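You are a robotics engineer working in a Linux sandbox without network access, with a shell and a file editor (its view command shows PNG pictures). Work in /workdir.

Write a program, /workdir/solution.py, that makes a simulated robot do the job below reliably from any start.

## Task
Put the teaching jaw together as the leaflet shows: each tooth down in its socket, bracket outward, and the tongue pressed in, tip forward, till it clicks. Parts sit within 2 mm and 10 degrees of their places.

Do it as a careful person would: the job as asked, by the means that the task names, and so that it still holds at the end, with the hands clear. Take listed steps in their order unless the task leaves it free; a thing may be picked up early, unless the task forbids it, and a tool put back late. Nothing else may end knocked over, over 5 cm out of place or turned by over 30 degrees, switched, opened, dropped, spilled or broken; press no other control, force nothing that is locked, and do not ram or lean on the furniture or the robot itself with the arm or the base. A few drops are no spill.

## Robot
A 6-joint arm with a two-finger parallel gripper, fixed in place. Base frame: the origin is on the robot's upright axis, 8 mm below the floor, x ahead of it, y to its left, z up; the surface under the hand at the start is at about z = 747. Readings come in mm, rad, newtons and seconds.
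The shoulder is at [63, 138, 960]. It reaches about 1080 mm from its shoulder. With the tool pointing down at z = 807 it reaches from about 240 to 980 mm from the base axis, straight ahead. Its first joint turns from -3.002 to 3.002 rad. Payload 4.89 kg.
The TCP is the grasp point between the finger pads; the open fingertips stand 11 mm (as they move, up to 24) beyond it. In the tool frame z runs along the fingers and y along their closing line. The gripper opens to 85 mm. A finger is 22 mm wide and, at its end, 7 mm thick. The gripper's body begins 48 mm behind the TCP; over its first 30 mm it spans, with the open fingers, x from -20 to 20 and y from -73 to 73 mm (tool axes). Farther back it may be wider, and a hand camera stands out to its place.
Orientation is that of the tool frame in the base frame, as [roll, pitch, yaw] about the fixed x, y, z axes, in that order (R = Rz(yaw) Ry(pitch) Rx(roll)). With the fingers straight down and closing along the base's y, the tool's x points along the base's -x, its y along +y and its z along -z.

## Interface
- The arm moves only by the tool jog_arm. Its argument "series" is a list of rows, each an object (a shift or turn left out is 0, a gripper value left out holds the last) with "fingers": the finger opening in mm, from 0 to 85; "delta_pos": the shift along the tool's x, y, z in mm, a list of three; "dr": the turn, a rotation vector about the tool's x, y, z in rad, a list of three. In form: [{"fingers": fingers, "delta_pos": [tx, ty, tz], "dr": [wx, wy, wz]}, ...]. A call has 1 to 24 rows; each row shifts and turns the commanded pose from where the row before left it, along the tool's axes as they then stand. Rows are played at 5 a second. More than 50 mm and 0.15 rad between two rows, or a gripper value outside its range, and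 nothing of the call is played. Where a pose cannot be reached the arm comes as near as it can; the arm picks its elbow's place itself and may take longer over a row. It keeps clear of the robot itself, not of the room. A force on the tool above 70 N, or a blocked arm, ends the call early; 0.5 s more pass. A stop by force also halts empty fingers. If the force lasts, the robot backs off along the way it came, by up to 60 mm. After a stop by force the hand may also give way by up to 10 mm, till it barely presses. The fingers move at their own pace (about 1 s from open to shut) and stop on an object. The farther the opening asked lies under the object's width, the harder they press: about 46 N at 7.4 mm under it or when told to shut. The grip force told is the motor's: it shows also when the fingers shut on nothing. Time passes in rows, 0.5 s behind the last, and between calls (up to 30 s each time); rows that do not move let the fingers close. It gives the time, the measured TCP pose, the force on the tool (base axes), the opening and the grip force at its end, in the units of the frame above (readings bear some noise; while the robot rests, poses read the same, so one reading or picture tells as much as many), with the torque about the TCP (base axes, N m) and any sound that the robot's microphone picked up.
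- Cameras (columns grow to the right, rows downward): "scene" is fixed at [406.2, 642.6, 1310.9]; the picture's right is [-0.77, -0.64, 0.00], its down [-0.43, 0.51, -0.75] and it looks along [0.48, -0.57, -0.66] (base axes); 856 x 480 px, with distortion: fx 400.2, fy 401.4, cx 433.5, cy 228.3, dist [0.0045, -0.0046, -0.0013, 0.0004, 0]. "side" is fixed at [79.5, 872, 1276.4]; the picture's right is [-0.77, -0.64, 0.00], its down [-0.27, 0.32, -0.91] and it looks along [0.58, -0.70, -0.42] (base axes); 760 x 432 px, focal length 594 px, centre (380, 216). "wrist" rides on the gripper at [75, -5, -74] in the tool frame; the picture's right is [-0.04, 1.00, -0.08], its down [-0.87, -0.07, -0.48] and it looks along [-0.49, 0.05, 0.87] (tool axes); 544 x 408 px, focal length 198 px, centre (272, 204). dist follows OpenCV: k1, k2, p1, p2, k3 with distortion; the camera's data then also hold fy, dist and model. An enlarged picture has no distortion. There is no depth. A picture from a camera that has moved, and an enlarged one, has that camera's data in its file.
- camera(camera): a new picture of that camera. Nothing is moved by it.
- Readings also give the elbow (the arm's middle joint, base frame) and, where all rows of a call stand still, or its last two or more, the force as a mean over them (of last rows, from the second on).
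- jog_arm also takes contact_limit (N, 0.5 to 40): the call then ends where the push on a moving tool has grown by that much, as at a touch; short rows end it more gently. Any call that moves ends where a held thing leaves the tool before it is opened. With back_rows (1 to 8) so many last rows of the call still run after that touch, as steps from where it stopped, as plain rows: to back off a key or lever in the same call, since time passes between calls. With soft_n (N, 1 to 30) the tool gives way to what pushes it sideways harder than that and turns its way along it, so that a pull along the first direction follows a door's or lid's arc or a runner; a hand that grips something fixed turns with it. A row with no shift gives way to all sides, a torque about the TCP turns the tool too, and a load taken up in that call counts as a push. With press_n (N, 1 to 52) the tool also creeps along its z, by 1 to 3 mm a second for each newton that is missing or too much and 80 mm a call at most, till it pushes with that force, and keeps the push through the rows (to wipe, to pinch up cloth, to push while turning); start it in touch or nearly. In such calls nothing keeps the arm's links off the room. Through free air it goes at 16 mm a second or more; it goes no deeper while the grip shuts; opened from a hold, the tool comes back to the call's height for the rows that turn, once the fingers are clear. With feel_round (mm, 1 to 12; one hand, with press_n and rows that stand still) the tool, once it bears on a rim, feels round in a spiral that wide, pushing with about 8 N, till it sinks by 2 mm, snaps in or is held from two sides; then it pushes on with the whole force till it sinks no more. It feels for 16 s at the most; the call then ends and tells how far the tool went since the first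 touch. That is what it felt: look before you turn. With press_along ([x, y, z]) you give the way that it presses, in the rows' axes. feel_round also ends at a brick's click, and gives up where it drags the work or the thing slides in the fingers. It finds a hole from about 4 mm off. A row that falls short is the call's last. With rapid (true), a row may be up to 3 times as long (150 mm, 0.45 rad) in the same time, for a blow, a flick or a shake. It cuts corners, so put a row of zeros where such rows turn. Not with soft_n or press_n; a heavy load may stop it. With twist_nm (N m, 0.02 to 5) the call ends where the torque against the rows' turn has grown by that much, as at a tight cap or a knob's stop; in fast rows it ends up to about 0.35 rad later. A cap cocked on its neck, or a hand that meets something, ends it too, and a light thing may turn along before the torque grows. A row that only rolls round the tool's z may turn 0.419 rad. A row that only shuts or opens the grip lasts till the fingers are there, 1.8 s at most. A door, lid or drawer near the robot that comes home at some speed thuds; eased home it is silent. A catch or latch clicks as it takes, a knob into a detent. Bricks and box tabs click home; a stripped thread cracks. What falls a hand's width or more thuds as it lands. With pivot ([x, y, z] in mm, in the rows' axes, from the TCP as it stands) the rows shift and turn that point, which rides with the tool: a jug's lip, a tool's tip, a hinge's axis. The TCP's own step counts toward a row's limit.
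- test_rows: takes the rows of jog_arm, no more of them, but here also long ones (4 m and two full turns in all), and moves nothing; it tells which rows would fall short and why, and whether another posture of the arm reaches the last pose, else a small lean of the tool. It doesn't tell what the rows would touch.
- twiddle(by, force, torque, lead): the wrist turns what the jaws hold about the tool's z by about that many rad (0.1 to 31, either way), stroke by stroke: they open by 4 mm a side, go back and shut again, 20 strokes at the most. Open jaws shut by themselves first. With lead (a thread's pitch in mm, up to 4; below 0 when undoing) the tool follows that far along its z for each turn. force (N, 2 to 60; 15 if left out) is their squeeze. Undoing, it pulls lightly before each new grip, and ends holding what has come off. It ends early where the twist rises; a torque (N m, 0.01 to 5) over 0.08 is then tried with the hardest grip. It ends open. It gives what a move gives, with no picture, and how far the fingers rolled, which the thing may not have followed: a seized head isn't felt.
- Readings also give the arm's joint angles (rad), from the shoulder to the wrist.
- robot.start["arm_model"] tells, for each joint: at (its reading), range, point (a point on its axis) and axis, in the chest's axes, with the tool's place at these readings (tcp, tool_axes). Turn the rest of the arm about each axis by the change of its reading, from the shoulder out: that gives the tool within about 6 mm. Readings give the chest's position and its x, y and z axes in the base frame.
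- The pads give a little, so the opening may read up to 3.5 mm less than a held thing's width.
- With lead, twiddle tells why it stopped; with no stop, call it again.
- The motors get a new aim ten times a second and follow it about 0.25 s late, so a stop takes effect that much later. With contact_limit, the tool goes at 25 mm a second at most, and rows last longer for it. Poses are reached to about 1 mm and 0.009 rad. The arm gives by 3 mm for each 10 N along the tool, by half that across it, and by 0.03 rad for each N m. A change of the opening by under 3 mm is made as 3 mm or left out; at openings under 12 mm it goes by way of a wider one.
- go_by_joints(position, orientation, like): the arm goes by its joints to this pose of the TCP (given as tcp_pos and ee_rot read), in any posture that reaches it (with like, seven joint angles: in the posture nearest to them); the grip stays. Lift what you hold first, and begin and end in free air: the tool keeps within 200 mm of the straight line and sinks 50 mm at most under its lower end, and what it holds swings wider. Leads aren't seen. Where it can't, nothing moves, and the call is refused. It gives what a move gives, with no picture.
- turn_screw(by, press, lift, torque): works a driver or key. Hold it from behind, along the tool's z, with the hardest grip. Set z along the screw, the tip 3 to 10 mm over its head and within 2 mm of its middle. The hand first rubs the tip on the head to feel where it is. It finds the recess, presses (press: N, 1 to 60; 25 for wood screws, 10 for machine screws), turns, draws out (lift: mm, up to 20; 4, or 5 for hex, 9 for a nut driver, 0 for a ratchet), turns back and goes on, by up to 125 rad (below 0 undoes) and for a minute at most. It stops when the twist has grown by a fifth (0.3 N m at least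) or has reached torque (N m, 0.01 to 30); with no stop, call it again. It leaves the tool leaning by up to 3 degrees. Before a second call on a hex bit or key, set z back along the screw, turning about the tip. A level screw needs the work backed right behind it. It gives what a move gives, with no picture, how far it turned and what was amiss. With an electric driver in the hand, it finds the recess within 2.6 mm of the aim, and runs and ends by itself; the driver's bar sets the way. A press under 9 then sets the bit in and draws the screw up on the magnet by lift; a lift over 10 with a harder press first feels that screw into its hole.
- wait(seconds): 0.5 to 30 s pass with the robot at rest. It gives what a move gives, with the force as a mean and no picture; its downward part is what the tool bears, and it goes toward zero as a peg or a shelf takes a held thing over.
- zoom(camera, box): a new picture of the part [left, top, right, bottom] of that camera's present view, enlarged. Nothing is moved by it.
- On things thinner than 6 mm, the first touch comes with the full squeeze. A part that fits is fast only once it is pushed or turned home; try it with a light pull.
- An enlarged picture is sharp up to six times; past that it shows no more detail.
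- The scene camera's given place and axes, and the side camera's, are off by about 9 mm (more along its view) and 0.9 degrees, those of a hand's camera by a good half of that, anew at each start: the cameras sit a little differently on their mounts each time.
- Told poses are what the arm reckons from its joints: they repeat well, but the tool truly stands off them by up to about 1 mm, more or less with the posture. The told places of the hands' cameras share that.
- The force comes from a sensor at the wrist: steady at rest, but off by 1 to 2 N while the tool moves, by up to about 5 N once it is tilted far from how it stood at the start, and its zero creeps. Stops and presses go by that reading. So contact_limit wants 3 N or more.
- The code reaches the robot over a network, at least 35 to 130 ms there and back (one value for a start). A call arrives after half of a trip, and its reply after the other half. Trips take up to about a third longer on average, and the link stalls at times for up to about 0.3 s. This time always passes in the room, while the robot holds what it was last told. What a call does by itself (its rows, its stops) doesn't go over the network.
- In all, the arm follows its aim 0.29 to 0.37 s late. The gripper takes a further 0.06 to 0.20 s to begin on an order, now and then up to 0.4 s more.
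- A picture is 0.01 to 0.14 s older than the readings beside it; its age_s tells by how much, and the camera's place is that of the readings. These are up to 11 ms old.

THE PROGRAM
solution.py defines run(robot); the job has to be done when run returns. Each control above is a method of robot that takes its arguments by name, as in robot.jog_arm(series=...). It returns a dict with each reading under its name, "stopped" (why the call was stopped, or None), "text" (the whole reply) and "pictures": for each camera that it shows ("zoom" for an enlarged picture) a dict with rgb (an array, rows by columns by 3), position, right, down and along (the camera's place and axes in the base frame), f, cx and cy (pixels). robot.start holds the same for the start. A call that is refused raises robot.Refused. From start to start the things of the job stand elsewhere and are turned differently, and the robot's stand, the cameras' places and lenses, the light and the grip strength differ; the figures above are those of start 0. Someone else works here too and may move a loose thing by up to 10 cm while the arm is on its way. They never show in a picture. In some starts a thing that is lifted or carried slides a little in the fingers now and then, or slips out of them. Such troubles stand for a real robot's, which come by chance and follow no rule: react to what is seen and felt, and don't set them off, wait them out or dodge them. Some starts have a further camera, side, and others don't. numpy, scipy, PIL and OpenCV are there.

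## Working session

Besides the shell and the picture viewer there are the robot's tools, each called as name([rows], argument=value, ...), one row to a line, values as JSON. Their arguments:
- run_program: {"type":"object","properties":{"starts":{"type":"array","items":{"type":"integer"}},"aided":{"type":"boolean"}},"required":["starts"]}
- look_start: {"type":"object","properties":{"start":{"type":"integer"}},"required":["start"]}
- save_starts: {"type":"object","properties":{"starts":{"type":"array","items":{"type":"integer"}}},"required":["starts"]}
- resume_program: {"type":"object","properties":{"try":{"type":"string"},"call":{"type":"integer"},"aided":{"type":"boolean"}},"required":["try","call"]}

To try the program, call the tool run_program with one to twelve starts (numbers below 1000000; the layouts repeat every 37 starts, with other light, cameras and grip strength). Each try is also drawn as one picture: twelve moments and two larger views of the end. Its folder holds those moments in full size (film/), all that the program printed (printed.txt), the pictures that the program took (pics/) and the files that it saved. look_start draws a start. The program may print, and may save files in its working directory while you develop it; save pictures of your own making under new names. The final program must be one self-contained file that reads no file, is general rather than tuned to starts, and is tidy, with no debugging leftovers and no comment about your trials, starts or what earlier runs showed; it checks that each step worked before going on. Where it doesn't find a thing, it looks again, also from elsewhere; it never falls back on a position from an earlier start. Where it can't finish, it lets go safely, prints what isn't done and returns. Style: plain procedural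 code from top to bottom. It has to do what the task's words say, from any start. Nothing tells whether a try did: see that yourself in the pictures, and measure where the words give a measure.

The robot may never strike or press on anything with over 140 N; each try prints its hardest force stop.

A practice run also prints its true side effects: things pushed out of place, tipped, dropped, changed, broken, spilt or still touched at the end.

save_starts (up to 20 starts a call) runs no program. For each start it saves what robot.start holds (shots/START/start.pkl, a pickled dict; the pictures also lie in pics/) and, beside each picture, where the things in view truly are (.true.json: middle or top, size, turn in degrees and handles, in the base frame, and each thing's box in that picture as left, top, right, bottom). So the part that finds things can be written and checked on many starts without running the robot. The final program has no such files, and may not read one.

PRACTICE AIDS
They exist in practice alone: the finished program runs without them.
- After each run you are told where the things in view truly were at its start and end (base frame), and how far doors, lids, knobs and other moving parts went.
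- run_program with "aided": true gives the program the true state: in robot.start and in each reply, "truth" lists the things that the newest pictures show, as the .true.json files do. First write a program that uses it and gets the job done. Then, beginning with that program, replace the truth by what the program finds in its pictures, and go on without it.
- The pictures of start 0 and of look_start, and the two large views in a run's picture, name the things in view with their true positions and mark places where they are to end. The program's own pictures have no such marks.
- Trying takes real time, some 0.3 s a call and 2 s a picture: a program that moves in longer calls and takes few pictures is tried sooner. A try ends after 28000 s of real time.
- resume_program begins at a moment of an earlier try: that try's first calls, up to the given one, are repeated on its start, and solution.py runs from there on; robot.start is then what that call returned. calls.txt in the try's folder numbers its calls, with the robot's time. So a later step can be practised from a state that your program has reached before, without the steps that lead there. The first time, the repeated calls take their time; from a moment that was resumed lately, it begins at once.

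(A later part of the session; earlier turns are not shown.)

```bash
cd /workdir && cat src/p4_pics.py src/p5_jaw.py src/p6_room.py
```

```text
# ---------------------------------------------------------------- pictures

def told_pose(shot):
    return pose(np.column_stack([shot["right"], shot["down"], shot["along"]]), shot["position"])


def camera_of(pic):
    return pic.told @ S.mount


def project(pic, points):
    seen = apply(inv(camera_of(pic)), points)
    return seen[..., :2] / np.maximum(seen[..., 2:], 5) * pic.f + pic.centre


def sample(image, pixels):
    """The image's values at the pixels, NaN outside it."""
    at = pixels.reshape(-1, pixels.shape[-2], 2).astype(np.float32)
    values = cv2.remap(image, at, None, cv2.INTER_LINEAR, borderValue=(np.nan,) * 4)
    return values.reshape(pixels.shape[:-1] + image.shape[2:])


def fill_hull(image, points, value):
    hull = cv2.convexHull(np.round(16 * points).astype(np.int32))
    cv2.fillConvexPoly(image, hull, float(value), shift=4)


def contours(mask):
    return cv2.findContours(mask, cv2.RETR_EXTERNAL, cv2.CHAIN_APPROX_SIMPLE)[0]


def covered(pic, solids, margin=2):
    """The pixels that convex solids, each given by its points, cover."""
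    mask = np.zeros(pic.light.shape, np.uint8)
    for points in solids:
        fill_hull(mask, project(pic, points), 1)
    return cv2.dilate(mask, None, iterations=margin) > 0


def develop(shot):
    """A picture as logarithms of brightness, redness and blueness, NaN behind the fingers."""
    logs = np.log(cv2.GaussianBlur(shot["rgb"].astype(np.float32), (0, 0), 0.7) + 8)
    pic = Record(told=told_pose(shot), f=shot["f"], light=logs[..., 1].copy(),
                 centre=np.array([shot["cx"], shot["cy"]]) - 0.5,
                 hue=logs[..., ::2] - logs[..., 1:2])
    inner, tip = S.opening / 2, tip_reach(S.opening)
    hand = [grid([-12, 12], [inner - 0.5, inner + 8], [tip + 1, tip - 40]),
            grid([-9, 9], [inner + 5, inner + 14], [tip - 6, tip - 40]),
            np.vstack([grid([-20, 20], [inner - 1, inner + 32], [tip - 38]),
                       grid([-21, 21], [0, 70], [-52, -80])])]
    solids = [apply(S.tool, box * [1, side, 1]) for box in hand for side in (1, -1)]
    pic.light[covered(pic, solids)] = np.nan
    return pic


def photo(point, half):
    """An enlarged picture of all that is within `half` of the point."""
    lens = S.lens
    size = np.array(lens["rgb"].shape[1::-1])
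    seen = apply(inv(S.tool @ S.eye @ S.mount), point)
    span = np.clip(lens["f"] * half / seen[2] / size[1], 1 / 12, 1 / 2) * size
    middle = np.clip(lens["f"] * seen[:2] / seen[2] + [lens["cx"], lens["cy"]], span, size - span)
    box = np.round(np.r_[middle - span, middle + span]).astype(int).tolist()
    return develop(S.robot.zoom(camera="wrist", box=box)["pictures"]["zoom"])


def look(point, half, side=UP, distance=170, roll=None, hiding=None):
    """Takes the camera where it sees the point from about that side, and takes a picture.

    roll is the last joint's angle, where that matters. With hiding, a map of heights,
    it seeks a free line of sight other than the present one.
    """
    side = unit(side)
    sides = unit(side + grid(*[[-0.9, -0.5, -0.2, 0, 0.2, 0.5, 0.9]] * 2, [0]))
    astray = 5 * norm(sides - side)
    if hiding is not None:
        rays = np.arange(12, 150, 6)[:, None, None] * sides
        rays = rays + (point + oval(12, 12, 2, 6))[:, None, None]
        hit = (height_at(hiding, rays) > rays[..., 2]) | (leaflet_gap(rays[..., None, :], 3) < 0)
        astray += 5 * (hit.any(1) + 2 * hit.mean(1)).mean(0)
        astray += 4 * ramp(norm(sides - unit((S.tool @ S.eye)[:3, 3] - point)), 0.45, 0)
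    options = grid(range(len(sides)), np.arange(-3, 3.2, 0.35), [0.12, 0.3],
                   [-0.4, 0, 0.4] if roll is None else [0], [0, 25, 60, 120])
    which, yaw, low, across, farther = options.T
    which = which.astype(int)
    aim = unit(np.column_stack([-low - 0.2 * half / distance, across, np.ones_like(low)]))
    R = rot_z(yaw) @ DOWN
    R = swing(np.einsum("nij,nj->ni", R, aim), -sides[which]) @ R
    Ts = pose(R, point + (distance + farther)[:, None] * sides[which] - R @ S.eye[:3, 3])
    rolls, now = joints_for(Ts)[:, 5], joints_for(S.tool[None])[0, 5]
    cost = (astray[which] + 4 * (1 + R[:, 2, 2]) + farther / 60 + 2 * abs(across) * half / distance
            + (0.35 * abs(rolls - now) if roll is None else abs(rolls - roll)))
    order = np.argsort(cost)
    order = order[reachable(Ts[order])]
    for batch in np.array_split(order, 20):
        free = batch[headroom(Ts[batch]) > 0] if len(batch) else []
        if len(free):
            travel(Ts[free[0]], None if S.held else 55)
            return photo(point, half)
    raise Setback("the camera cannot get a view of a place")


def ramp(x, zero, one):
    return np.clip((x - zero) / (one - zero), 0, 1)


def typical_hue(pic):
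    return np.median(pic.hue[::4, ::4], (0, 1))


def redness(pic):
    return ramp(pic.hue[..., 0] - typical_hue(pic)[0], 0.15, 0.35).astype(np.float32)


# ---------------------------------------------------------------- finding the jaw

def match_jaw(pic, jaw, reach, step, turns=(0,), sizes=(1,)):
    """Searches round a pose for where the empty seats look dark and the filled ones bright.

    Gives the mean contrast there, and the pose, scaled by the size that suits best.
    """
    edge = 1 + 0.8 * step
    bright, dark = rims(0.8 - edge, count=8), rims(0.8 + edge, count=8)
    for seat in (part.seat for part in S.parts if part.seat is not None):
        bright[seat] = dark[seat] + 14 * UP
        dark[seat] += 28 * SEATS[seat].T[:3, 1]
    shifts = grid(*[np.arange(-reach, reach + 0.1, step)] * 2, [0])
    best = (-1, jaw)
    for turn, size in grid(turns, sizes):
        T = jaw @ pose(size * rot_z(turn), 0 * UP)
        a, b = (sample(pic.light, project(pic, apply(T, np.vstack(p)) + shifts[:, None]))
                for p in (bright, dark))
        contrast = np.nansum((a - b).clip(-0.4, 0.4), 1) / (np.isfinite(a - b).sum(1) + 10)
        if contrast.max() > best[0]:
            best = (contrast.max(), moved(T, shifts[contrast.argmax()]))
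    return best


def rim_edges(pic, jaw, reach):
    """Points on the open seats' rims, the pixels where they show, and the rims' normals."""
    outer, inner, around, within = (project(pic, apply(jaw, rims(*where)))
                                    for where in ((0, 0), (CHAMFER, CHAMFER), (-1.5, 0), (3, 0)))
    along = np.roll(outer, -1, 1) - np.roll(outer, 1, 1)
    normal = unit(along[..., ::-1] * [-1, 1])
    offsets = np.linspace(-reach, reach, 31) * pic.f / norm(camera_of(pic)[:3, 3] - jaw[:3, 3])

    def rise_at(pixels):
        a, b = (sample(pic.light, pixels[:, :, None] + (offsets + d)[:, None] * normal[:, :, None])
                for d in (0.6, -0.6))
        return a - b

    shows = (np.sum((outer - inner) * normal, -1) > 0)[..., None]
    merit = np.sqrt(abs(rise_at(outer))) + shows * np.sqrt(np.maximum(rise_at(inner), 0))
    hollow = (sample(pic.light, around) - sample(pic.light, within) > 0.1).mean(1) > 0.5
    good = (merit.max(-1) > 0.35) & (hollow & np.isin(range(len(SEATS)), empty_seats()))[:, None]
    return rims()[good], (outer + offsets[merit.argmax(-1)][..., None] * normal)[good], normal[good]


def fit_jaw(pics, jaw, calibrate):
    """Fits the jaw's pose to its rims; to calibrate, also its size and the camera's mount."""
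    mount = S.mount
    stiffness = np.r_[[0.01] * 5 + [0.25] * 6 if calibrate else [2] * 3 + [100] * 8,
                      [5] * 3 * len(pics)]
    x = np.zeros(len(stiffness))

    def poses(x):
        S.mount = mount @ pose(rot(x[8:11] / 500), x[5:8])
        T = jaw @ pose((1 + x[4] / 100) * rot_z(x[2] / 100), x[[0, 1, 3]])
        return T, [moved(T, sag) for sag in x[11:].reshape(-1, 3)]

    def misfit(x):
        off = np.concatenate([np.sum((project(pic, apply(T, points)) - pixels) * normals, 1)
                              for pic, T, (points, pixels, normals) in zip(pics, poses(x)[1], seen)])
        return np.r_[off / (1 + (off / 0.7) ** 2) ** 0.25, stiffness * x]

    for search, reach in ((24 if calibrate else 4, 2.5), (3, 1.8), (1, 1.2), (0, 0.8), (0, 0.8)):
        seen = [rim_edges(pic, match_jaw(pic, T, search, 1)[1], reach)
                for pic, T in zip(pics, poses(x)[1])]
        x = least_squares(misfit, x, max_nfev=12).x
    T = poses(x)[0]
    if min(match_jaw(pic, T, 0, 1)[0] for pic in pics) < 0.12:
        S.mount = mount
        return False
    S.jaw, S.size = pose(T[:3, :3] / T[2, 2], T[:3, 3]), S.size * T[2, 2]
    S.table = S.jaw[2, 3] - JAW_HEIGHT * S.size
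    for part in S.parts:
        part.T = part.T if part.seat is None else seat_pose(part.seat)
    return True


def spot_jaw(pic):
    """The middle of the largest red patch at the jaw's height, if it is as large as the jaw."""
    cells = grid(np.arange(250, 1100, 5), np.arange(-800, 900, 5), [S.table + 40]).reshape(170, -1, 3)
    share = cv2.GaussianBlur(np.nan_to_num(sample(redness(pic), project(pic, cells))), (0, 0), 11)
    return cells.reshape(-1, 3)[share.argmax()] if share.max() > 0.5 else None


def fit_leaflet(pics, guesses):
    """Fits the leaflet's stand (x, y, turn, size) to its edges and its nine red drawings."""
    panels = grid([0], [-130, 0, 130], [45, 122, 205])[:, None]
    pairs = [[np.vstack(panels + oval(a, b, 2, 8)[:, [2, 0, 1]]) for a, b in ((17, 11), (48, 37))],
             [np.vstack([np.vstack([grid([0], np.arange(-180, 181, 40), [d]),
                                    grid([0], [d - 200, 200 - d], [15, 35, 240, 270])])
                         for d in way * np.array([1.5, 3, 7])]) for way in (1, -1)]]
    colours = [[redness(pic), ramp((pic.hue - typical_hue(pic)) @ np.float32([1, -1]), 0, 0.15)]
               + 0 * pic.light for pic in pics]

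    def frames(v):
        return pose(rot_z(v[:, 2] / 200) @ rot_y(LEAFLET_LEAN), v[:, :3] * [1, 1, 0] + S.table * UP)

    def contrast(v):
        T, total = frames(v), -((v[:, 3] - 200) / 80) ** 2
        T[:, :3, :3] *= v[:, 3, None, None] / 200
        for k, pair in enumerate(pairs):
            a, b = (np.array([sample(colour[k], project(pic, apply(T, points)))
                              for pic, colour in zip(pics, colours)]) for points in pair)
            total += np.nansum(a - b, (0, 2)) / np.maximum(np.isfinite(a - b).sum((0, 2)), 60)
        return total

    first = guesses[contrast(guesses).argmax()]
    for spread in (8, -5, 2):
        best = minimize(lambda v: -contrast(v[None])[0], first, method="Nelder-Mead",
                        options={"initial_simplex": first + spread * np.eye(5, 4, -1), "xatol": 0.2})
        first = best.x
    if best.fun < -0.6:
        S.leaflet = Record(fit=first, T=frames(first[None])[0], size=first[3] / 200)
    return best.fun < -0.6


def find_jaw():
    """Finds the jaw and the leaflet; the first time it also calibrates the camera."""
    first, ahead = S.jaw is None, heading(S.tool[:3, 3])
    stands = grid(np.arange(20, 420, 9), np.arange(-300, 300, 16), np.arange(-105, 106, 15), [200])
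    for turn in (0.15, 0.5, -0.3, 0.9, -0.8, 0):
        out = flat(ahead + turn)
        spot = spot_jaw(look(760 * out + (S.table + 40) * UP, 400, UP - 0.7 * out, 500))
        if spot is None:
            continue
        S.fronts = [look(spot + [220, 0, 40], 330, [-0.9, 0, 1], 520, roll) for roll in (-1.3, 1.3)]
        if not fit_leaflet(S.fronts, stands + [*spot[:2], 0, 0]):
            continue
        spot[2] = S.table + JAW_HEIGHT * S.size
        pics = [look(spot, 125, distance=330)]
        contrast, jaw = match_jaw(pics[0], moved(np.eye(4), spot), 36, 3, np.arange(0, 6.28, 0.07),
                                  (0.88, 0.94, 1, 1.06, 1.12) if first else (1,))
        if contrast < 0.15:
            continue
        jaw = match_jaw(pics[0], jaw, 3, 1, np.arange(-4, 5) / 100,
                        np.arange(96, 105) / 100 if first else (1,))[1]
        views = [([0, 0.7, 1], 190, 1.2), ([-0.7, 0, 1], 200, 0), ([0, -0.7, 1], 190, -1.2),
                 ([0.4, -0.2, 1], 200, -2.2), ([0, 0.7, 1], 220, -1.2)]
        pics += [look(jaw[:3, 3], 115, *view) for view in views[:5 * first]]
        if fit_jaw(pics, jaw, first):
            return
    raise Setback("the jaw and its leaflet are nowhere to be seen")


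# ---------------------------------------------------------------- a map of the table

MAP_SHAPE = (900, 1200)  # cells of 1 mm along x and y


def cells_of(points):
    """Rows and columns of the map."""
    at = np.round(points[..., :2] - S.corner[:2]).astype(int)
    return at[..., 0].clip(0, MAP_SHAPE[0] - 1), at[..., 1].clip(0, MAP_SHAPE[1] - 1)


def on_map(points):
    return (points - S.corner)[:, 1::-1]


def height_at(heights, points):
    return S.table + heights[cells_of(points)]


def height_map(parts):
    """How high the racks, the jaw and these parts stand over each cell of the table."""
    heights = np.zeros(MAP_SHAPE, np.float32)
    for rack in S.racks:
        fill_hull(heights, on_map(rack), RACK_HEIGHT * S.size)
    for outline in (arch(28, 31.6, 94, -41), arch(22, 27, 85, -30), arch(19, 24, 83, -12),
                    arch(16, 21, 81, 0), arch(-17, -22, 81, -MOUTH_DEPTH)):
        fill_hull(heights, on_map(outline), outline[0, 2] - S.table)
    for part in parts:
        skin, own = apply(part.T, S.models[part.kind].skin), np.zeros_like(heights)
        for z in np.arange(skin[:, 2].max(), skin[:, 2].min(), -2)[::-1]:
            fill_hull(own, on_map(skin[skin[:, 2] > z - 2]), z - S.table)
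        np.maximum(heights, own, out=heights)
    return heights


def room_map(parts):
    """For levels 2 mm apart: how far each cell is from whatever reaches that level."""
    heights = height_map(parts)
    levels = np.arange(1, min(heights.max(), 130) + 2.5, 2)
    return np.array([cv2.convertScaleAbs(cv2.distanceTransform(
        (heights < z).astype(np.uint8), cv2.DIST_L2, 5).clip(0, 100), alpha=2) for z in levels])


def clearance(room, Ts, opening):
    """The gap that is left beside the hand and the arm at each pose; below 0 they collide."""
    gaps, within = np.full(len(Ts), -1.0), reachable(Ts)
    if within.any():
        centres, radii = arm_balls(Ts[within], np.broadcast_to(opening, len(Ts))[within])
        over = centres[..., 2] - radii - S.table
        level = ((over - 1.5) // 2).astype(int).clip(0, len(room) - 1)
        beside = room[(level, *cells_of(centres))] / 2 - 0.5 - 1.1 * radii
        gap = np.minimum(beside.min(1), leaflet_gap(centres, 1.2 * radii) - 2)
        gaps[within] = np.where((over - 0.15 * radii).min(1) > 0.3, gap, -1)
    return gaps


def from_above(pics, masks, height):
    """What each picture's mask shows at that height over each cell of the map."""
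    cells = grid(*map(range, MAP_SHAPE), [height]).reshape(*MAP_SHAPE, 3) + S.corner
    return [sample(mask.astype(np.float32), project(pic, cells)) for pic, mask in zip(pics, masks)]


def rack_coloured(hues):
    red, blue = np.moveaxis(hues - S.table_hue, -1, 0)
    return np.maximum(blue, 0) - red > 0.32


def map_racks(pics):
    """Finds the racks: blue or green blocks of the right size."""
    masks, top = [], RACK_HEIGHT * S.size
    for pic in pics:
        mask = rack_coloured(pic.hue).astype(np.uint8)
        cv2.drawContours(mask, contours(mask), -1, 1, -1)
        hidden = cv2.dilate(redness(pic).round(), None, iterations=2) > mask
        masks.append(np.where(hidden | np.isnan(pic.light), np.nan, mask - 0.5))
    votes = np.nan_to_num(from_above(pics, masks, top - 3) + from_above(pics, masks, 2))
    solid = (votes.clip(0, 1).sum(0) + 4 * votes.clip(-1, 0).sum(0) > 0).astype(np.uint8)
    disc = cv2.getStructuringElement(cv2.MORPH_ELLIPSE, (21, 21))
    for outline in contours(cv2.morphologyEx(solid, cv2.MORPH_OPEN, disc)):
        box = cv2.minAreaRect(outline)
        square = cv2.contourArea(cv2.convexHull(outline)) > 0.85 * np.prod(box[1])
        if square and 90 < min(box[1]) < 175 and 170 < max(box[1]) < 300:
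            rack = np.c_[cv2.boxPoints(box)[:, ::-1], [top] * 4] + S.corner
            S.racks = [old for old in S.racks if norm(old.mean(0) - rack.mean(0)) > 130] + [rack]


def learn_colours(pics):
    """Takes this light's colours from the racks and the teeth in them."""
    blues, whites = [], []
    for rack in S.racks:
        hues = np.vstack([pic.hue[covered(pic, [rack], 0) & np.isfinite(pic.light)]
                          for pic in pics])
        red = hues[:, 0] - S.table_hue[0]
        blues.append(np.percentile(hues[rack_coloured(hues), 1], 80))
        whites += list(hues[(red > 0.03) & (red < 0.25)])
    S.white = np.median(whites, 0) if len(whites) > 500 else S.table_hue + [0.1, -0.12]
    S.rack_blue = max(blues, default=S.white[1] + 0.5) - S.white[1]
```

```bash
cd /workdir && cat src/p7_fit.py; cat build.py mkres.py src/devtail.py src/hooks.py src/x_drag.py summ.sh
```

```text
# ---------------------------------------------------------------- measuring parts

def classify(pic):
    """Rates each pixel as crown, root, bracket and tongue."""
    red, blue = np.moveaxis(pic.hue - S.white, -1, 0)
    on_rack = covered(pic, [rack - 0.04 * (rack - rack.mean(0)) for rack in S.racks], 0)
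    cool = np.where(on_rack, -0.8, np.subtract(*(S.table_hue - S.white)))
    ivory = (ramp(red - blue, 0.75 * cool, 0.35 * cool) * ramp(red, -0.3, -0.15)
             * ramp(red + 0.3 * np.minimum(blue, 0), 0.2, 0.1) * ramp(pic.light, 3.5, 3.9))
    yellow = ramp(blue + 0.6 * np.maximum(red, 0), -0.05, -0.12)
    bracket, glow = ramp(blue, 0.3, 0.5), pic.light + blue
    blue_rack = (blue - red > 0.55) & (blue > S.rack_blue - 0.15) & np.isfinite(glow)
    if blue_rack.mean() > 0.05:
        bracket *= ramp(blue - S.rack_blue, 0.05, 0.17)
        bracket *= ramp(glow - np.median(glow[blue_rack]), -0.3, -0.1)
    flesh, vivid = ramp(red, 0.2, 0.4), red + 0.52 * pic.light
    on_jaw = covered(pic, [gum_hull()]) & (red > 0.3) & np.isfinite(vivid)
    if on_jaw.any() and not S.held:
        flesh[on_jaw] *= ramp(vivid[on_jaw] - np.percentile(vivid[on_jaw], 35), 0.09, 0.17)
    pic.rated = np.dstack([ivory * (1 - yellow), ivory * yellow, bracket, flesh]).astype(np.float32)
    pic.rated[np.isnan(pic.light)] = np.nan
    pic.maps = pic.rated
    pic.shades = np.dstack([pic.light, 1.5 * red, 2.5 * blue]).astype(np.float32)


def blank(pic, parts):
    """Blanks the pixels that these parts, the jaw's foot and the leaflet account for."""
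    foot = np.vstack([arch(29, 33, 96, z) for z in (-JAW_HEIGHT, -40)])
    side = np.array([(-2, 204, -2), (-2, 204, 290), (180, 204, 105)])
    stand = apply(S.leaflet.T, np.vstack([side, side * [1, -1, 1]]) * S.leaflet.size)
    known = covered(pic, [bare_skin(part.kind, part.T)[::3] for part in parts], 4)
    known |= covered(pic, [foot, stand]) & ~covered(pic, [gum_hull()], 0)
    pic.maps = np.where(known[..., None], np.nan, pic.rated)


def sunk(kind, T):
    """Whether a part at this pose has its root in a hole."""
    tip = apply(T, -S.models[kind].depth * UP)
    return T[2, 2] > 0.8 and height_at(S.ground, tip) > max(tip[2] + 8, S.table + 20)


def outlines(pic, kind, T):
    """The colour, corners and corner pixels of each piece of a part, from far to near."""
    pieces = S.models[kind].pieces
    order = [FLESH]
    if kind != "tongue":
        eye = apply(inv(T), camera_of(pic)[:3, 3])
        order = [CROWN] if sunk(kind, T) else [ROOT, CROWN] if eye[2] > 0 else [CROWN, ROOT]
        order.insert(len(order) if eye[1] < pieces[BRACKET][0, 1] + 0.1 * norm(eye) else 0, BRACKET)
    found = []
    for colour in order:
        points = apply(T, pieces[colour])
        pixels = project(pic, points)
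        hull = cv2.convexHull(pixels.astype(np.float32), returnPoints=False)[:, 0]
        found.append((colour, points[hull], pixels[hull]))
    return found


def edges(pic, kind, T, reach):
    """Seeks the part's edges within reach of its outline.

    Gives points of the outline, their outward directions, how far out the edge is, and weights.
    """
    camera = camera_of(pic)
    pixel = ((T[:3, 3] - camera[:3, 3]) @ camera[:3, 2]) / pic.f
    probes = np.zeros((0, 8))
    for colour, points, pixels in outlines(pic, kind, T):
        corners = np.column_stack([points, pixels])
        sides = np.roll(corners, -1, 0) - corners
        lengths, count = norm(sides[:, 3:]), (40, 28, 12, 60)[colour]
        ends, normals = np.cumsum(lengths), unit(sides[:, [4, 3]] * [1, -1])
        at = (np.arange(count) + 0.5) / count * ends[-1]
        i = np.searchsorted(ends, at)
        spots = corners[i] + sides[i] * (1 - (ends[i] - at) / lengths[i])[:, None]
        outside = (probes[:, 3:5] @ normals.T - np.sum(pixels * normals, 1)).max(1) > 0.3 / pixel
        probes = np.vstack([probes[outside], np.c_[spots, normals[i], [colour] * count]])
    points, pixels, normals = probes[:, :3], probes[:, 3:5], probes[:, 5:7]
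    step = max(reach / pixel / 12, 0.3)
    rays = pixels[:, None] + step * np.arange(-17, 18)[:, None] * normals[:, None]
    own = sample(pic.maps, rays)[np.arange(len(probes)), :, probes[:, 7].astype(int)]
    runs = np.lib.stride_tricks.sliding_window_view(own, 5, 1).mean(-1)
    inside, outside = runs[:, :25], runs[:, 6:]
    shades, gap = sample(pic.shades, rays), int(np.clip(round(0.8 / step), 1, 3))
    change = norm(shades[:, 5 + gap:30 + gap] - shades[:, 5 - gap:30 - gap])
    merit = np.nan_to_num(0.6 * (inside - outside) + change / (change + 0.2) * (1 + inside) / 2
                          - 0.12 * np.linspace(-1, 1, 25) ** 2)
    weights = ramp(merit.max(1), 0.1, 0.6) * np.isfinite(own[:, 11:24]).all(1)
    seen = apply(inv(camera), points)
    outward = np.c_[normals, -np.sum(normals * seen[:, :2], 1) / seen[:, 2]] @ camera[:3, :3].T
    return points, outward, (merit.argmax(1) - 12) * step * seen[:, 2] / pic.f, weights


def fit(pics, kind, T, slack=(5, 5, 3, 0.5, 0.5, 0.5), axes=np.eye(3), reaches=(6, 4, 2.5, 1.5, 1)):
    """Moves a part's pose till its outlines lie on the edges in the pictures.

    slack tells how freely it may shift along the axes and turn about them.
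    """
    spring = np.kron(np.eye(2), axes.T) / np.array(slack)[:, None]
    spring, total = spring.T @ spring, np.zeros(6)
    for reach in reaches:
        points, outward, off, weights = map(np.concatenate, zip(*[edges(pic, kind, T, reach)
                                                                  for pic in pics]))
        middle = apply(T, S.models[kind].middle)
        A, change = np.c_[outward, np.cross(points - middle, outward)], np.zeros(6)
        for soft in (0.8, 0.4, 0.25):
            w = weights / (1 + ((off - A @ change) / (soft * reach)) ** 2) / (0.3 * reach) ** 2
            change = np.linalg.solve(A.T @ (A * w[:, None]) + spring, A.T @ (w * off) - spring @ total)
        total += change
        R = rot(change[3:])
        T = pose(R, middle + change[:3] - R @ middle) @ T
    return T


def agreement(pics, kind, T):
    """How well the part's colours at this pose overlap those in the pictures, from 0 to 1."""
    shared, either = 0, 100
    for pic in pics:
        pieces = outlines(pic, kind, T)
        pixels = np.vstack([piece[2] for piece in pieces])
        step = np.ptp(pixels, axis=0).max() / 50
        corner, drawn = pixels.min(0) - 7 * step, np.full((64, 64), 9, np.uint8)
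        for colour, _, pixels in pieces:
            fill_hull(drawn, (pixels - corner) / step, colour)
        maps = sample(pic.maps, corner + step * np.mgrid[:64, :64].T)
        near = (cv2.erode(drawn, np.ones((9, 9))) < 9) & np.isfinite(maps[..., 0])
        either += 0.2 * np.sum(drawn[~near] < 9)
        maps, drawn = maps[near], drawn[near]
        for colour in S.models[kind].pieces:
            weight, fill = (2, 0.7) if colour == BRACKET else (1, 1)
            own = drawn == colour
            shared += weight * maps[own, colour].sum()
            either += weight * (fill * own.sum() + maps[~own, colour].sum())
    return shared / either


def presence(pic, part):
    blank(pic, other_than(part))
    return agreement([pic], part.kind, part.T)


def rests(kind, T):
    """1 for a pose that bears on the table, a rack or the jaw; less if it floats or sinks."""
    points = bare_skin(kind, T)
    return 1 - 0.2 * ramp(abs((points[:, 2] - height_at(S.ground, points)).min()), 2, 10)


def bulk(pics, spot, colours, radius):
    """The middle and volume of the lump near the spot that has these colours in all pictures."""
    span = np.linspace(-2.5, 2.5, 31) * radius
    cells = spot + grid(span, span, span).reshape(31, 31, 31, 3)
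    seen = np.array([sample(pic.maps, project(pic, cells))[..., colours].sum(-1) for pic in pics])
    solid = np.nan_to_num(seen, nan=0.5).min(0) * np.nan_to_num(seen).max(0)
    solid *= cells[..., 2] > height_at(S.ground, cells)
    nearness = np.exp(-(norm(cells - spot) / (2.5 * radius)) ** 2)
    middle = cells.reshape(-1, 3)[(gaussian_filter(solid, 2) * nearness).argmax()]
    for _ in range(3):
        weights = (solid + 1e-6) * (norm(cells - middle) < radius)
        middle = np.tensordot(weights, cells, 3) / weights.sum()
    return middle, weights.sum() * (span[1] - span[0]) ** 3


def best_fit(pics, kind, middle, turns, count):
    """The part fitted from those turns about its middle that suit the pictures best."""
    Ts = sorted((pose(R, middle - R @ S.models[kind].middle) for R in turns),
                key=lambda T: -agreement(pics, kind, T))
    Ts = [fit(pics, kind, T) for T in Ts[:count]]
    parts = [Record(kind=kind, T=T, seat=None,
                    score=agreement(pics, kind, T) * rests(kind, T)) for T in Ts]
    return max(parts, key=lambda part: part.score)


def identify(pics, spot, kinds):
    """Which of these kinds of part is at the spot, and how it lies; None if none is."""
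    tongue = kinds == ["tongue"]
    whole, volume = bulk(pics, spot, [FLESH], 50) if tongue else bulk(pics, spot, [CROWN, ROOT], 20)
    if volume < 500:
        return None
    crown, axes = whole, [UP]
    if not tongue:
        crown, (root, volume) = bulk(pics, whole, [CROWN], 20)[0], bulk(pics, whole, [ROOT], 18)
        axes += [unit(crown - root)] * int(volume > 150)
    rolls = rot_z(np.arange(12) * np.pi / 6)
    tried = []
    for middle, axes in ((crown, axes), (whole, unit(grid(*[[-1, 0.01, 1]] * 3)))):
        turns = np.vstack([swing(UP, axis) @ rolls for axis in axes])
        found = sorted((best_fit(pics, kind, middle, turns, 1 + min(len(axes), 6))
                        for kind in kinds), key=lambda part: -part.score)
        tried += found + [best_fit(pics, part.kind, middle_of(part), part.T[:3, :3] @ rolls, 3)
                          for part in found[:2]]
        best = max(tried, key=lambda part: part.score)
        if best.score > (0.88 if tongue else 0.7):
            break
    return best if best.score > max(0.66 - 0.04 * S.surveys, 0.52) else None


def close_looks(spot, others, sides, half):
    hiding = height_map(others)
    pics = [look(spot, half, side, hiding=hiding) for side in sides]
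    for pic in pics:
        classify(pic)
        blank(pic, others)
    return pics


def unexplained(pics, colours, least):
    """Places of patches in these colours, at least that many square mm, that no known part explains."""
    spots = []
    for pic in pics:
        blank(pic, S.parts)
        mask = (np.nan_to_num(pic.maps[..., colours]).sum(-1) > 0.5).astype(np.uint8)
        mask = cv2.morphologyEx(mask, cv2.MORPH_OPEN, np.ones((5, 5)))
        mask[[0, -1]], mask[:, [0, -1]] = 1, 1
        cv2.floodFill(mask, None, (0, 0), 0)
        _, _, stats, middles = cv2.connectedComponentsWithStats(mask)
        depths = np.arange(100, 900, 2)
        for area, pixel in zip(stats[1:, 4], middles[1:]):
            ray = apply(camera_of(pic), np.outer(depths, [*(pixel - pic.centre) / pic.f, 1]))
            hit = np.argmax(ray[:, 2] < height_at(S.ground, ray) + 12)
            area = area * (depths[hit] / pic.f) ** 2
            if hit and least < area < 40 * least and 300 < norm(ray[hit, :2] - S.shoulder[:2]) < 1150:
                spots.append((area, ray[hit]))
    return [spot for _, spot in sorted(spots, key=lambda found: (found[0] < 4 * least, found[1][1]))]


def lack(kind):
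    """How many more parts of this kind the jaw takes than are known."""
    return sum(seat.kind == kind for seat in SEATS) - sum(part.kind == kind for part in S.parts)


def measure(spot, kinds):
    """Takes a close look round the spot and notes the part that is there."""
    sides = [UP + 0.65 * flat(heading(spot) + turn + 0.5 * np.sin(2.4 * (S.surveys - 1)))
             for turn in (-1.1, np.pi, 1.1)]
    part = identify(close_looks(spot, S.parts, sides, S.models[kinds[0]].view + 3), spot, kinds)
    if part and all(norm(middle_of(part) - middle_of(other)) > 10 for other in S.parts):
        S.parts.append(part)
        if lack(part.kind) < 0:
            S.parts = other_than(min(loose(part.kind), key=lambda other: other.score))
        return part
    return None


def survey():
    """Looks over the table, each time from other places, and measures the parts not known yet."""
    askew = min(S.surveys, 1) * flat(2.4 * S.surveys)
    S.surveys += 1
    around = [(-140, 330), (150, 330), (150, 20), (-140, 20), (-140, -290), (150, -290)]
    pics = [look(np.r_[S.jaw[:2, 3] + offset, S.table] + 40 * askew, 215, UP + 0.3 * askew, 430)
            for offset in around]
    fit_leaflet(S.fronts + pics, S.leaflet.fit + grid(*[np.arange(-18, 19, 3)] * 3, [-8, 0, 8]))
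    S.table_hue = np.median([typical_hue(pic) for pic in pics], 0)
    map_racks(pics)
    if S.white is None:
        learn_colours(pics)
    S.ground = height_map([])
    for pic in pics:
        classify(pic)
    for part in loose():
        if max(presence(pic, part) for pic in pics) < 0.35:
            S.parts = other_than(part)
    for kinds, colours, least in ((["tongue"], [FLESH], 900), (list(KIT)[:-1], [CROWN, ROOT], 60)):
        visited = [np.zeros(3)]
        while any(map(lack, kinds)) and len(visited) < 30:
            spots = [spot for spot in unexplained(pics, colours, least)
                     if norm(np.array(visited) - spot).min() > 20]
            if not spots:
                break
            visited.append(spots[0])
            measure(spots[0], kinds)


import sys,glob,re
parts=sorted(glob.glob('/workdir/src/p[0-9]*_*.py'),key=lambda f:int(re.search(r'/p(\d+)_',f).group(1)))
src=''.join(open(f).read() for f in parts)
open('/workdir/core.py','w').write(src)
if 'final' not in sys.argv:
    import os
    hooks=open('/workdir/src/hooks.py').read() if os.path.exists('/workdir/src/hooks.py') else ''
    src+=open('/workdir/src/devtail.py').read().replace('#HOOKS',hooks)
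    for f in sys.argv[1:]: src+=open(f).read()
open('/workdir/solution.py','w').write(src); compile(src,'s','exec')
"""mkres.py 19_15:131 ... -> builds a dev solution that can resume at these pictures"""
import sys,base64,pickle,os
from rp import *
out=[]
extra=[a for a in sys.argv[1:] if a.endswith('.py')]
for a in sys.argv[1:]:
    if a in extra: continue
    name,n=a.split(':'); r=Run(name); L=r.log[int(n)]; lines=open(r.dir+'/calls.txt').read().split('\n'); lines=[l for l in lines if l[:1].isdigit()]
    zooms=[l for l in lines if l.split()[3]=='zoom'][-len(r.log):]; l=zooms[int(n)]
    out.append((float(l.split()[1]),L['S'])); print(r.dir.split('/')[-1],l,L['who'][-4:])
open('tmp/res.py','w').write('''
import base64
RES = pickle.loads(base64.b64decode(%r))
_wake = wake; _ts = take_stock
def wake(robot):
    global take_stock
    _wake(robot)
    t, s = min(RES, key=lambda r: abs(r[0] - robot.start['time']) + norm(r[1]['tool'][:3, 3] - S.tool[:3, 3]))
    if abs(t - robot.start['time']) < 30:
        vars(S).update(s); S.fronts = []; S.busy = None; S.models = {k: model_of(**v) for k, v in KIT.items()}; S.ground = height_map([])
        def once():
            global take_stock
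            take_stock = _ts
        take_stock = once
'''%base64.b64encode(pickle.dumps(out)))
os.system('python3 build.py tmp/res.py '+' '.join(extra))


# ======== development hooks
import pickle, time, copy, traceback
np.set_printoptions(precision=1, suppress=True, linewidth=200)
LOG = []; _develop = develop; _run = run; _note = note; TRUTH = []
def snap():
    return copy.deepcopy({k: v for k, v in vars(S).items() if k not in ('robot', 'lens', 'models', 'ground', 'fronts')})
def develop(shot):
    pic = _develop(shot); pic.n = len(LOG)
    LOG.append(dict(S=snap(), shot={k: v for k, v in shot.items() if k != 'rgb'}, who=[f.name for f in traceback.extract_stack()][-7:-1], truth=list(TRUTH), call=Spy.calls))
    return pic
class Spy:
    calls = 0
    def __init__(self, robot): self.r = robot; self.start = robot.start; self.Refused = robot.Refused
    def __getattr__(self, name):
        def call(**kw):
            out = getattr(self.r, name)(**kw); Spy.calls += 1
            if out.get('truth'): TRUTH[:] = out['truth']
            return out
        return call
def true_error(kind, T):
    if not TRUTH: return ''
    sk = S.models[kind].skin; c = apply(T, (sk.min(0) + sk.max(0)) / 2)
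    t = min([t for t in TRUTH if 'jaw' not in t['name']] or TRUTH, key=lambda t: norm(t['centre'] - c))
    tilt = np.degrees(np.arccos(T[2, 2].clip(-1, 1)))
    return '%s d%s tilt %d/%d %s' % ('' if kind in t['name'] else 'WRONG ' + t['name'], c - t['centre'], tilt, t['tilt'], 'yaw %d' % np.degrees(wrap(heading(T[:, 0]) - np.radians(t['yaw']))) if t['tilt'] < 25 else '')
_identify = identify
def identify(pics, spot, kinds):
    t = time.process_time(); p = _identify(pics, spot, kinds)
    dlog('  ident #%d' % pics[0].n, spot, p and '%s %.2f %s' % (p.kind, p.score, true_error(p.kind, p.T)), '%.1fs' % (time.process_time() - t))
    LOG[pics[0].n]['ident'] = (spot, kinds, [q.n for q in pics], copy.deepcopy(p))
    return p
DL = []
def dlog(*a): DL.append(' '.join(str(x) for x in a))
#HOOKS
def run(robot):
    t = time.process_time()
    try: _run(Spy(robot))
    except Exception: print(traceback.format_exc()[-900:]); dlog(traceback.format_exc())
    finally:
        pickle.dump(dict(log=LOG, S=snap(), truth=robot.start.get('truth')), open('log.pkl', 'wb'))
        dlog('cpu %.0f pics %d calls %d' % (time.process_time() - t, len(LOG), Spy.calls))
        if robot.start.get('truth') and S.jaw is not None:
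            j = robot.start['truth'][0]; dlog('jaw err', apply(S.jaw, np.array([0, -1.8, -25.9]) * S.size) - j['centre'], 'size %.1f' % (S.size * 225 - j['size'][0]), 'table %.1f' % (S.table - j['foot_top_z'][0]), 'lack', [lack(k) for k in KIT])
        open('dlog.txt', 'w').write('\n'.join(DL) + '\n')
def _wrap(name, after):
    f = globals()[name]
    def g(*a, **k):
        t = time.process_time(); c = Spy.calls; n = len(LOG)
        before = copy.deepcopy(a[0]) if a and isinstance(a[0], Record) and hasattr(a[0], 'kind') else None
        try: r = f(*a, **k)
        except Setback as e:
            dlog('  !', name, 'c%d #%d' % (c, n), str(e)[:150]); raise
        s = after(r, a, before)
        if s: dlog(name, 'c%d #%d' % (c, n), s, '%.1fs' % (time.process_time() - t))
        return r
    globals()[name] = g
def _deg(x): return int(round(np.degrees(x)))
def _lean(T): return _deg(np.arccos(np.clip(-T[2, 2], -1, 1)))
def _off(kind, T, place):
    s, t = offset(kind, T, place); return '%s %ddeg' % (s, _deg(t))
_wrap('best_grasp', lambda r, a, b: '%s %s tilt %d: ' % (b.kind, middle_of(b), 180 - _lean(b.T)) + ('None' if r is None else 'cost %.1f lean %d w %.1f +%.0f y%s z%s at %s' % (r.cost, _lean(r.T), r.width, r.opening - r.width, (inv(b.T) @ r.T)[:3, 1], (inv(b.T) @ r.T)[:3, 2], apply(inv(b.T) @ r.T, tip_reach(r.width) * UP))))
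_wrap('lower', lambda r, a, b: 'short %.1f F%s' % (r, S.force) if abs(r) > 1 else '')
_wrap('insert', lambda r, a, b: 'seat %s lean %d rel %s' % (r, _lean(S.tool), r is not None and _off(b.kind, a[0].T, seat_pose(r))))
_wrap('inspect', lambda r, a, b: 'miss %.1f score %.2f %s | seen %s | seat %s' % (r, _BF[0].score, _off(b.kind, a[0].T, seat_pose(a[1])), true_error(b.kind, a[0].T), true_error(b.kind, seat_pose(a[1]))))
_BF = [None]
_wrap('best_fit', lambda r, a, b: _BF.__setitem__(0, r))
_wrap('press', lambda r, a, b: '%s heard%s' % (r, ' '.join(S.heard.split())))
_wrap('lay_down', lambda r, a, b: 'done')
_wrap('pick', lambda r, a, b: '' if r else 'MOVED')
_wrap('settle', lambda r, a, b: '')
_wrap('survey', lambda r, a, b: 'lack %s racks %d' % ([lack(k) for k in KIT], len(S.racks)))
_JW = [None]
def _jaw(r, a, b):
    old, _JW[0] = _JW[0], S.jaw
    if not r: return 'FAILED'
    if old is not None and (norm(S.jaw[:3, 3] - old[:3, 3]) > 0.7 or abs(heading((inv(old) @ S.jaw)[:, 0])) > 0.008): return 'moved %s %.1fdeg' % (S.jaw[:3, 3] - old[:3, 3], np.degrees(heading((inv(old) @ S.jaw)[:, 0])))
_wrap('fit_jaw', _jaw)

def _tip(kind, T):
    return true_error(kind, T)
_wrap('check_hold', lambda r, a, b: '%s | was %s | now %s | open %.1f' % (_off(b.kind, a[0].T, b.T), true_error(b.kind, b.T), true_error(b.kind, a[0].T), S.opening))
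_wrap('jaw_unmoved', lambda r, a, b: '' if r else 'NO')
_wrap('best_push', lambda r, a, b: 'None' if r is None else 'lean %d shift %s from %s' % (_lean(r.T), r.shift, middle_of(b)))

_rr = _run
def _run(robot):
    try: _rr(robot)
    finally:
        if TRUTH:
            look(S.jaw[:3, 3], 115, UP, 230); j = [t for t in TRUTH if 'jaw' in t['name']][0]; a = np.radians(j['yaw']); out = []
            J = pose(rot_z(a), j['centre']) @ moved(np.eye(4), np.array([0, 1.8, 25.9]) * S.size)
            for s in SEATS:
                sk = S.models[s.kind].skin; T = J @ pose(s.T[:3, :3], S.size * s.T[:3, 3]); c = apply(T, (sk.min(0) + sk.max(0)) / 2)
                t = min([t for t in TRUTH if s.kind in t['name']] or [j], key=lambda t: norm(t['centre'] - c))
                out.append((norm(t['centre'] - c), abs(np.degrees(wrap(heading(T[:, 0]) - np.radians(t['yaw'])))), t['tilt']))
            dlog('FINAL worst mm, yaw, tilt', np.max(out, 0))

_touches = touches
def touches(point):
    Ts, cost = _touches(point)
    want = unit(flat(heading(point - S.shoulder)) * np.sin(0.72) - UP * np.cos(0.72))
    ok = (norm(Ts[:, :3, 2] - want) < 0.25) & (abs(Ts[:, 2, 1]) < 0.1) & (Ts[:, 2, 2] > -0.8)
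    return Ts[ok], cost[ok]
def _rr(robot):
    wake(robot); free_hand(); rng = np.random.default_rng(1); X = []
    part = min(loose('incisor'), key=lambda p: norm(middle_of(p)[:2] - (555, 204)))
    home = np.array([490., 220])
    for k in range(40):
        room, skin = room_map(other_than(part)), bare_skin(part.kind, part.T)
        heights = np.where(height_map([part]) > S.ground, height_map([part]), 0)
        foot, axis = np.r_[skin.mean(0)[:2], skin[:, 2].min()], flat(heading(part.T[:, 2]))
        height = rng.choice([3, 7, 10])
        ways = [w for along in [0, 7, -8, 14, 21, -18] for w in pushes(foot + along * axis + height * UP, room, heights) if 15 < norm(w.shift) < 50]
        d = norm(apply(slides(skin, heights, ways, 0), foot[None])[:, 0, :2] - home)
        way = ways[np.argmin(np.maximum(d, 35) + 10 * rng.random(len(d)))]
        travel(raised(way.T, 75), 0); lower(raised(way.T, 25), 5); short = lower(way.T, 2.5)
        stop = glide(moved(S.tool, way.shift), 4, contact_limit=4); end = S.tool
        glide(raised(S.tool, 45), 8)
        M = slides(skin, heights, [way], 0)[0]
        S.parts = other_than(part); new = measure(apply(M, middle_of(part)), ['incisor'])
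        dlog('XP h', height, 'rel %d len %d' % (_deg(wrap(heading(way.shift) - heading(axis))), norm(way.shift)), 'short %.1f' % short, stop, 'pred', (apply(M, middle_of(part)) - middle_of(part))[:2], _deg(heading(M[:, 0])), 'real', (middle_of(new) - middle_of(part))[:2], _deg(wrap(heading(new.T[:, 2]) - heading(axis))), 'up', new.T[2, :3])
        X.append((part.T, way, end, new.T)); pickle.dump(X, open('xp.pkl', 'wb'))
        part = new
#!/bin/bash
# summ.sh NNN
for d in $(ls -d runs/$1_start* | sort -V); do echo "== $d $(grep 'FINAL\|^cpu' $d/dlog.txt | tr '\n' ' ') laid $(grep -c '^lay_down' $d/dlog.txt) maxmiss $(grep '^inspect' $d/dlog.txt | head -n -2 | awk '{print $5}' | sort -g | tail -1)"; grep "best_push\|MOVED\| NO \|  ! \|FAILED\|^press.*False\|WRONG.*s$\|Error" $d/dlog.txt | cut -c1-${2:-110} | head -${3:-14}; done
```

```bash
cd /workdir && cat rp.py m7.py m2.py ed.py m1.py
```

```text
import core,pickle,glob,time,sys,copy
from core import *
from mont import mont
from sh import folder
np.set_printoptions(precision=2,suppress=True,linewidth=190)
class Run:
    def __init__(s,name):
        s.dir=folder(name); d=pickle.load(open(s.dir+'/log.pkl','rb')); s.log=d['log']; s.end=d['S']; s.truth=d['truth']; s.name=name
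        s.files=sorted(glob.glob(s.dir+'/pics/*_zoom.png'),key=lambda f:int(f.split('/')[-1].split('_')[0]))[-len(s.log):]
    def state(s,n=None,ground=True):
        vars(S).update(copy.deepcopy(s.end if n is None else s.log[n]['S']))
        S.models={k:model_of(**v) for k,v in KIT.items()}
        if ground and hasattr(S,'corner') and S.jaw is not None: S.ground=height_map([])
    def pic(s,n):
        L=s.log[n]; S.tool,S.opening=L['S']['tool'],L['S']['opening']
        rgb=cv2.imread(s.files[n])[:,:,::-1]; p=develop(dict(L['shot'],rgb=rgb)); p.rgb=rgb; p.n=n; return p
def draw(pic,kind=None,T=None,im=None,gain=True):
    if im is None:
        im=pic.rgb[:,:,::-1].copy()
        if gain: im=np.clip(im*(240/max(np.percentile(im,99.5),120)),0,255).astype(np.uint8)
    if kind:
        for c,_,uv in outlines(pic,kind,T): cv2.polylines(im,[np.round(uv*16).astype(np.int32)],True,[(0,0,255),(255,0,255),(0,255,0),(0,255,255)][c],1,cv2.LINE_AA,4)
    return im
def poly(im,pic,P,c=(0,255,255)): cv2.polylines(im,[np.round(project(pic,P)*16).astype(np.int32)],True,c,1,cv2.LINE_AA,4); return im
def mapim(pic):
    m=pic.maps; im=np.nan_to_num(m[...,:4])@np.array([[255,255,255],[0,200,255],[255,60,0],[60,0,160]]); im[np.isnan(m[...,0])]=(0,70,0); return im.clip(0,255).astype(np.uint8)
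def terr(truth,kind,T):
    sk=S.models[kind].skin; c=apply(T,(sk.min(0)+sk.max(0))/2); t=min([t for t in truth if 'jaw' not in t['name']],key=lambda t:norm(t['centre']-c)); return t,c-t['centre']
from m1 import *
ims=[]; rng=np.random.default_rng(int(sys.argv[1]))
cases=(('19_15',131,(898,656)),('19_15',131,(803,732)),('19_20',186,(887,658)),('19_36',125,(886,649)),('19_36',136,(782,717)),('19_31',203,(814,641)),('19_2',152,(834,687)),('19_16',119,(934,-18)),('19_31',247,(859,621)),('19_15',161,(905,660)),('19_36',170,(900,660)),('19_20',207,(892,662)))
for name,n,near in cases:
    r=Run(name); im=topview(r,n); im=cv2.resize(im,None,fx=2,fy=2)
    part=min(loose(),key=lambda p:norm(middle_of(p)[:2]-near)); c=2*on_map(middle_of(part)[None])[0].astype(int); out=[]
    for k in range(6):
        g=best_grasp(part); out.append('[%.0f] %s'%(norm((middle_of(part)-S.shoulder)[:2]),g and '%.1f'%g.risk))
        if g and g.risk<8+k: break
        t=time.time(); w=best_push(part)
        if not w: out.append('STUCK'); break
        out.append('lean %.0f %.0fs'%(np.degrees(np.arccos(-w.T[2,2])),time.time()-t))
        hs=np.where(height_map([part])>S.ground,height_map([part]),0); part.T=slides(bare_skin(part.kind,part.T),hs,[w],rng.normal()*2)[0]@part.T
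        col=[(0,255,0),(0,255,255),(0,128,255),(255,0,255),(255,255,0),(255,255,255)][k]
        cv2.polylines(im,[cv2.convexHull((2*on_map(bare_skin(part.kind,part.T))).round().astype(np.int32))],True,col,1)
        p=apply(w.T,[0,0,24.3]); a,b=(2*on_map(np.array([p,p+w.shift]))).astype(int); cv2.arrowedLine(im,tuple(a.tolist()),tuple(b.tolist()),col,1)
    print(name,' '.join(out))
    im=np.pad(im,((400,400),(400,400),(0,0)))[c[1]+200:c[1]+600,c[0]+200:c[0]+600][::-1,::-1].copy(); cv2.putText(im,name,(10,20),0,0.6,(255,255,255)); ims.append(im)
cv2.imwrite('tmp/a.png',np.vstack([np.hstack(ims[i:i+4]) for i in (0,4,8)]))
from m1 import *
ims=[]
for name,n,near in (('19_15',131,(898,656)),('19_20',186,(887,658)),('19_36',125,(886,649)),('19_36',136,(782,717)),('19_31',203,(814,641)),('19_2',152,(834,687)),('19_33',128,(910,471)),('19_16',119,(934,-18)),('19_31',247,(859,621)),('19_15',161,(905,660)),('19_36',170,(900,660)),('19_20',207,(892,662))):
    r=Run(name); im=topview(r,n)
    part=min(loose(),key=lambda p:norm(middle_of(p)[:2]-near))
    t=time.time(); g=best_grasp(part); t1=time.time(); w=best_push(part); t2=time.time()
    lean=lambda T:np.degrees(np.arccos(-T[2,2]))
    print(name,middle_of(part),'dist %.0f'%norm((middle_of(part)-S.shoulder)[:2]),'grasp',g and '%.1f'%g.risk,'drag',w and (w.shift,'%.0f lean %.0f'%(w.cost,lean(w.T)),apply(w.T,[0,0,24.3])-middle_of(part)),'%.1f %.1fs'%(t1-t,t2-t1))
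    c=on_map(middle_of(part)[None])[0].astype(int)
    if w:
        a,b=on_map(np.array([middle_of(part),middle_of(part)+w.shift])).astype(int); cv2.arrowedLine(im,tuple(a.tolist()),tuple(b.tolist()),(255,255,255),1)
        for t in (0,1): cv2.polylines(im,[cv2.convexHull(on_map(apply(moved(w.T,t*w.shift),grid([-11,11],[-7,7],[24.3]))).round().astype(np.int32))],True,(0,255,255),1)
        hs=np.where(height_map([part])>S.ground,height_map([part]),0); part.T=slides(bare_skin(part.kind,part.T),hs,[w])[0]@part.T; cv2.polylines(im,[cv2.convexHull(on_map(bare_skin(part.kind,part.T)).round().astype(np.int32))],True,(0,255,0),1); g=best_grasp(part); print('    after',g and '%.1f'%g.risk)
    im=np.pad(im,((200,200),(200,200),(0,0)))[c[1]+100:c[1]+300,c[0]+100:c[0]+300][::-1,::-1].copy(); im=cv2.resize(im,None,fx=2,fy=2); cv2.putText(im,name,(10,20),0,0.6,(255,255,255)); ims.append(im)
cv2.imwrite('tmp/a.png',np.vstack([np.hstack(ims[i:i+4]) for i in (0,4,8)]))
import glob,re
def sub(old,new):
    hits=[f for f in glob.glob('/workdir/src/p[0-9]*_*.py') if old in open(f).read()]
    assert len(hits)==1 and open(hits[0]).read().count(old)==1,(hits,old)
    s=open(hits[0]).read().replace(old,new); open(hits[0],'w').write(s)
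def func(name,new):
    """replace a whole top-level function"""
    for f in glob.glob('/workdir/src/p[0-9]*_*.py'):
        s=open(f).read(); m=re.search(r'^def %s\(.*?(?=^\S|\Z)'%name,s.replace('\ndef %s('%name,'\ndef %s('%name),re.S|re.M)
        if m:
            open(f,'w').write(s[:m.start()]+(new.strip('\n')+'\n\n\n' if new else '')+s[m.end():]); return
    raise KeyError(name)
from rp import *
def topview(r,n,focus=None,half=200):
    r.state(n); h=height_map(S.parts); im=cv2.applyColorMap(np.clip(h*3,0,255).astype(np.uint8),cv2.COLORMAP_VIRIDIS)
    w,hh=LEAFLET_SIZE*S.leaflet.size
    P=apply(S.leaflet.T,[[0,-w/2,0],[0,w/2,0],[0,w/2,hh],[0,-w/2,hh]]); cv2.polylines(im,[on_map(P).astype(np.int32)],True,(255,255,255),1)
    c=tuple(on_map(S.shoulder[None])[0].astype(int).tolist())
    for rad in (922,1000,1080): cv2.circle(im,c,rad,(0,0,255),1)
    return im
if __name__=='__main__':
    ims=[]
    for name,n in (('19_15',132),('19_20',187),('19_36',126),('19_31',204),('19_2',153),('19_33',129),('19_16',120)):
        r=Run(name); im=topview(r,n); print(name,S.shoulder)
        im=im[350:750,:][::-1,::-1].copy(); im=im[:,:600] if name!='19_16' else im[:,400:1000]; im=im.copy(); cv2.putText(im,name,(10,20),0,0.6,(255,255,255)); ims.append(im)
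    ims.append(0*ims[0]); ims.append(0*ims[0])
    cv2.imwrite('tmp/a.png',np.vstack([np.hstack(ims[i:i+3]) for i in (0,3,6)]))
```

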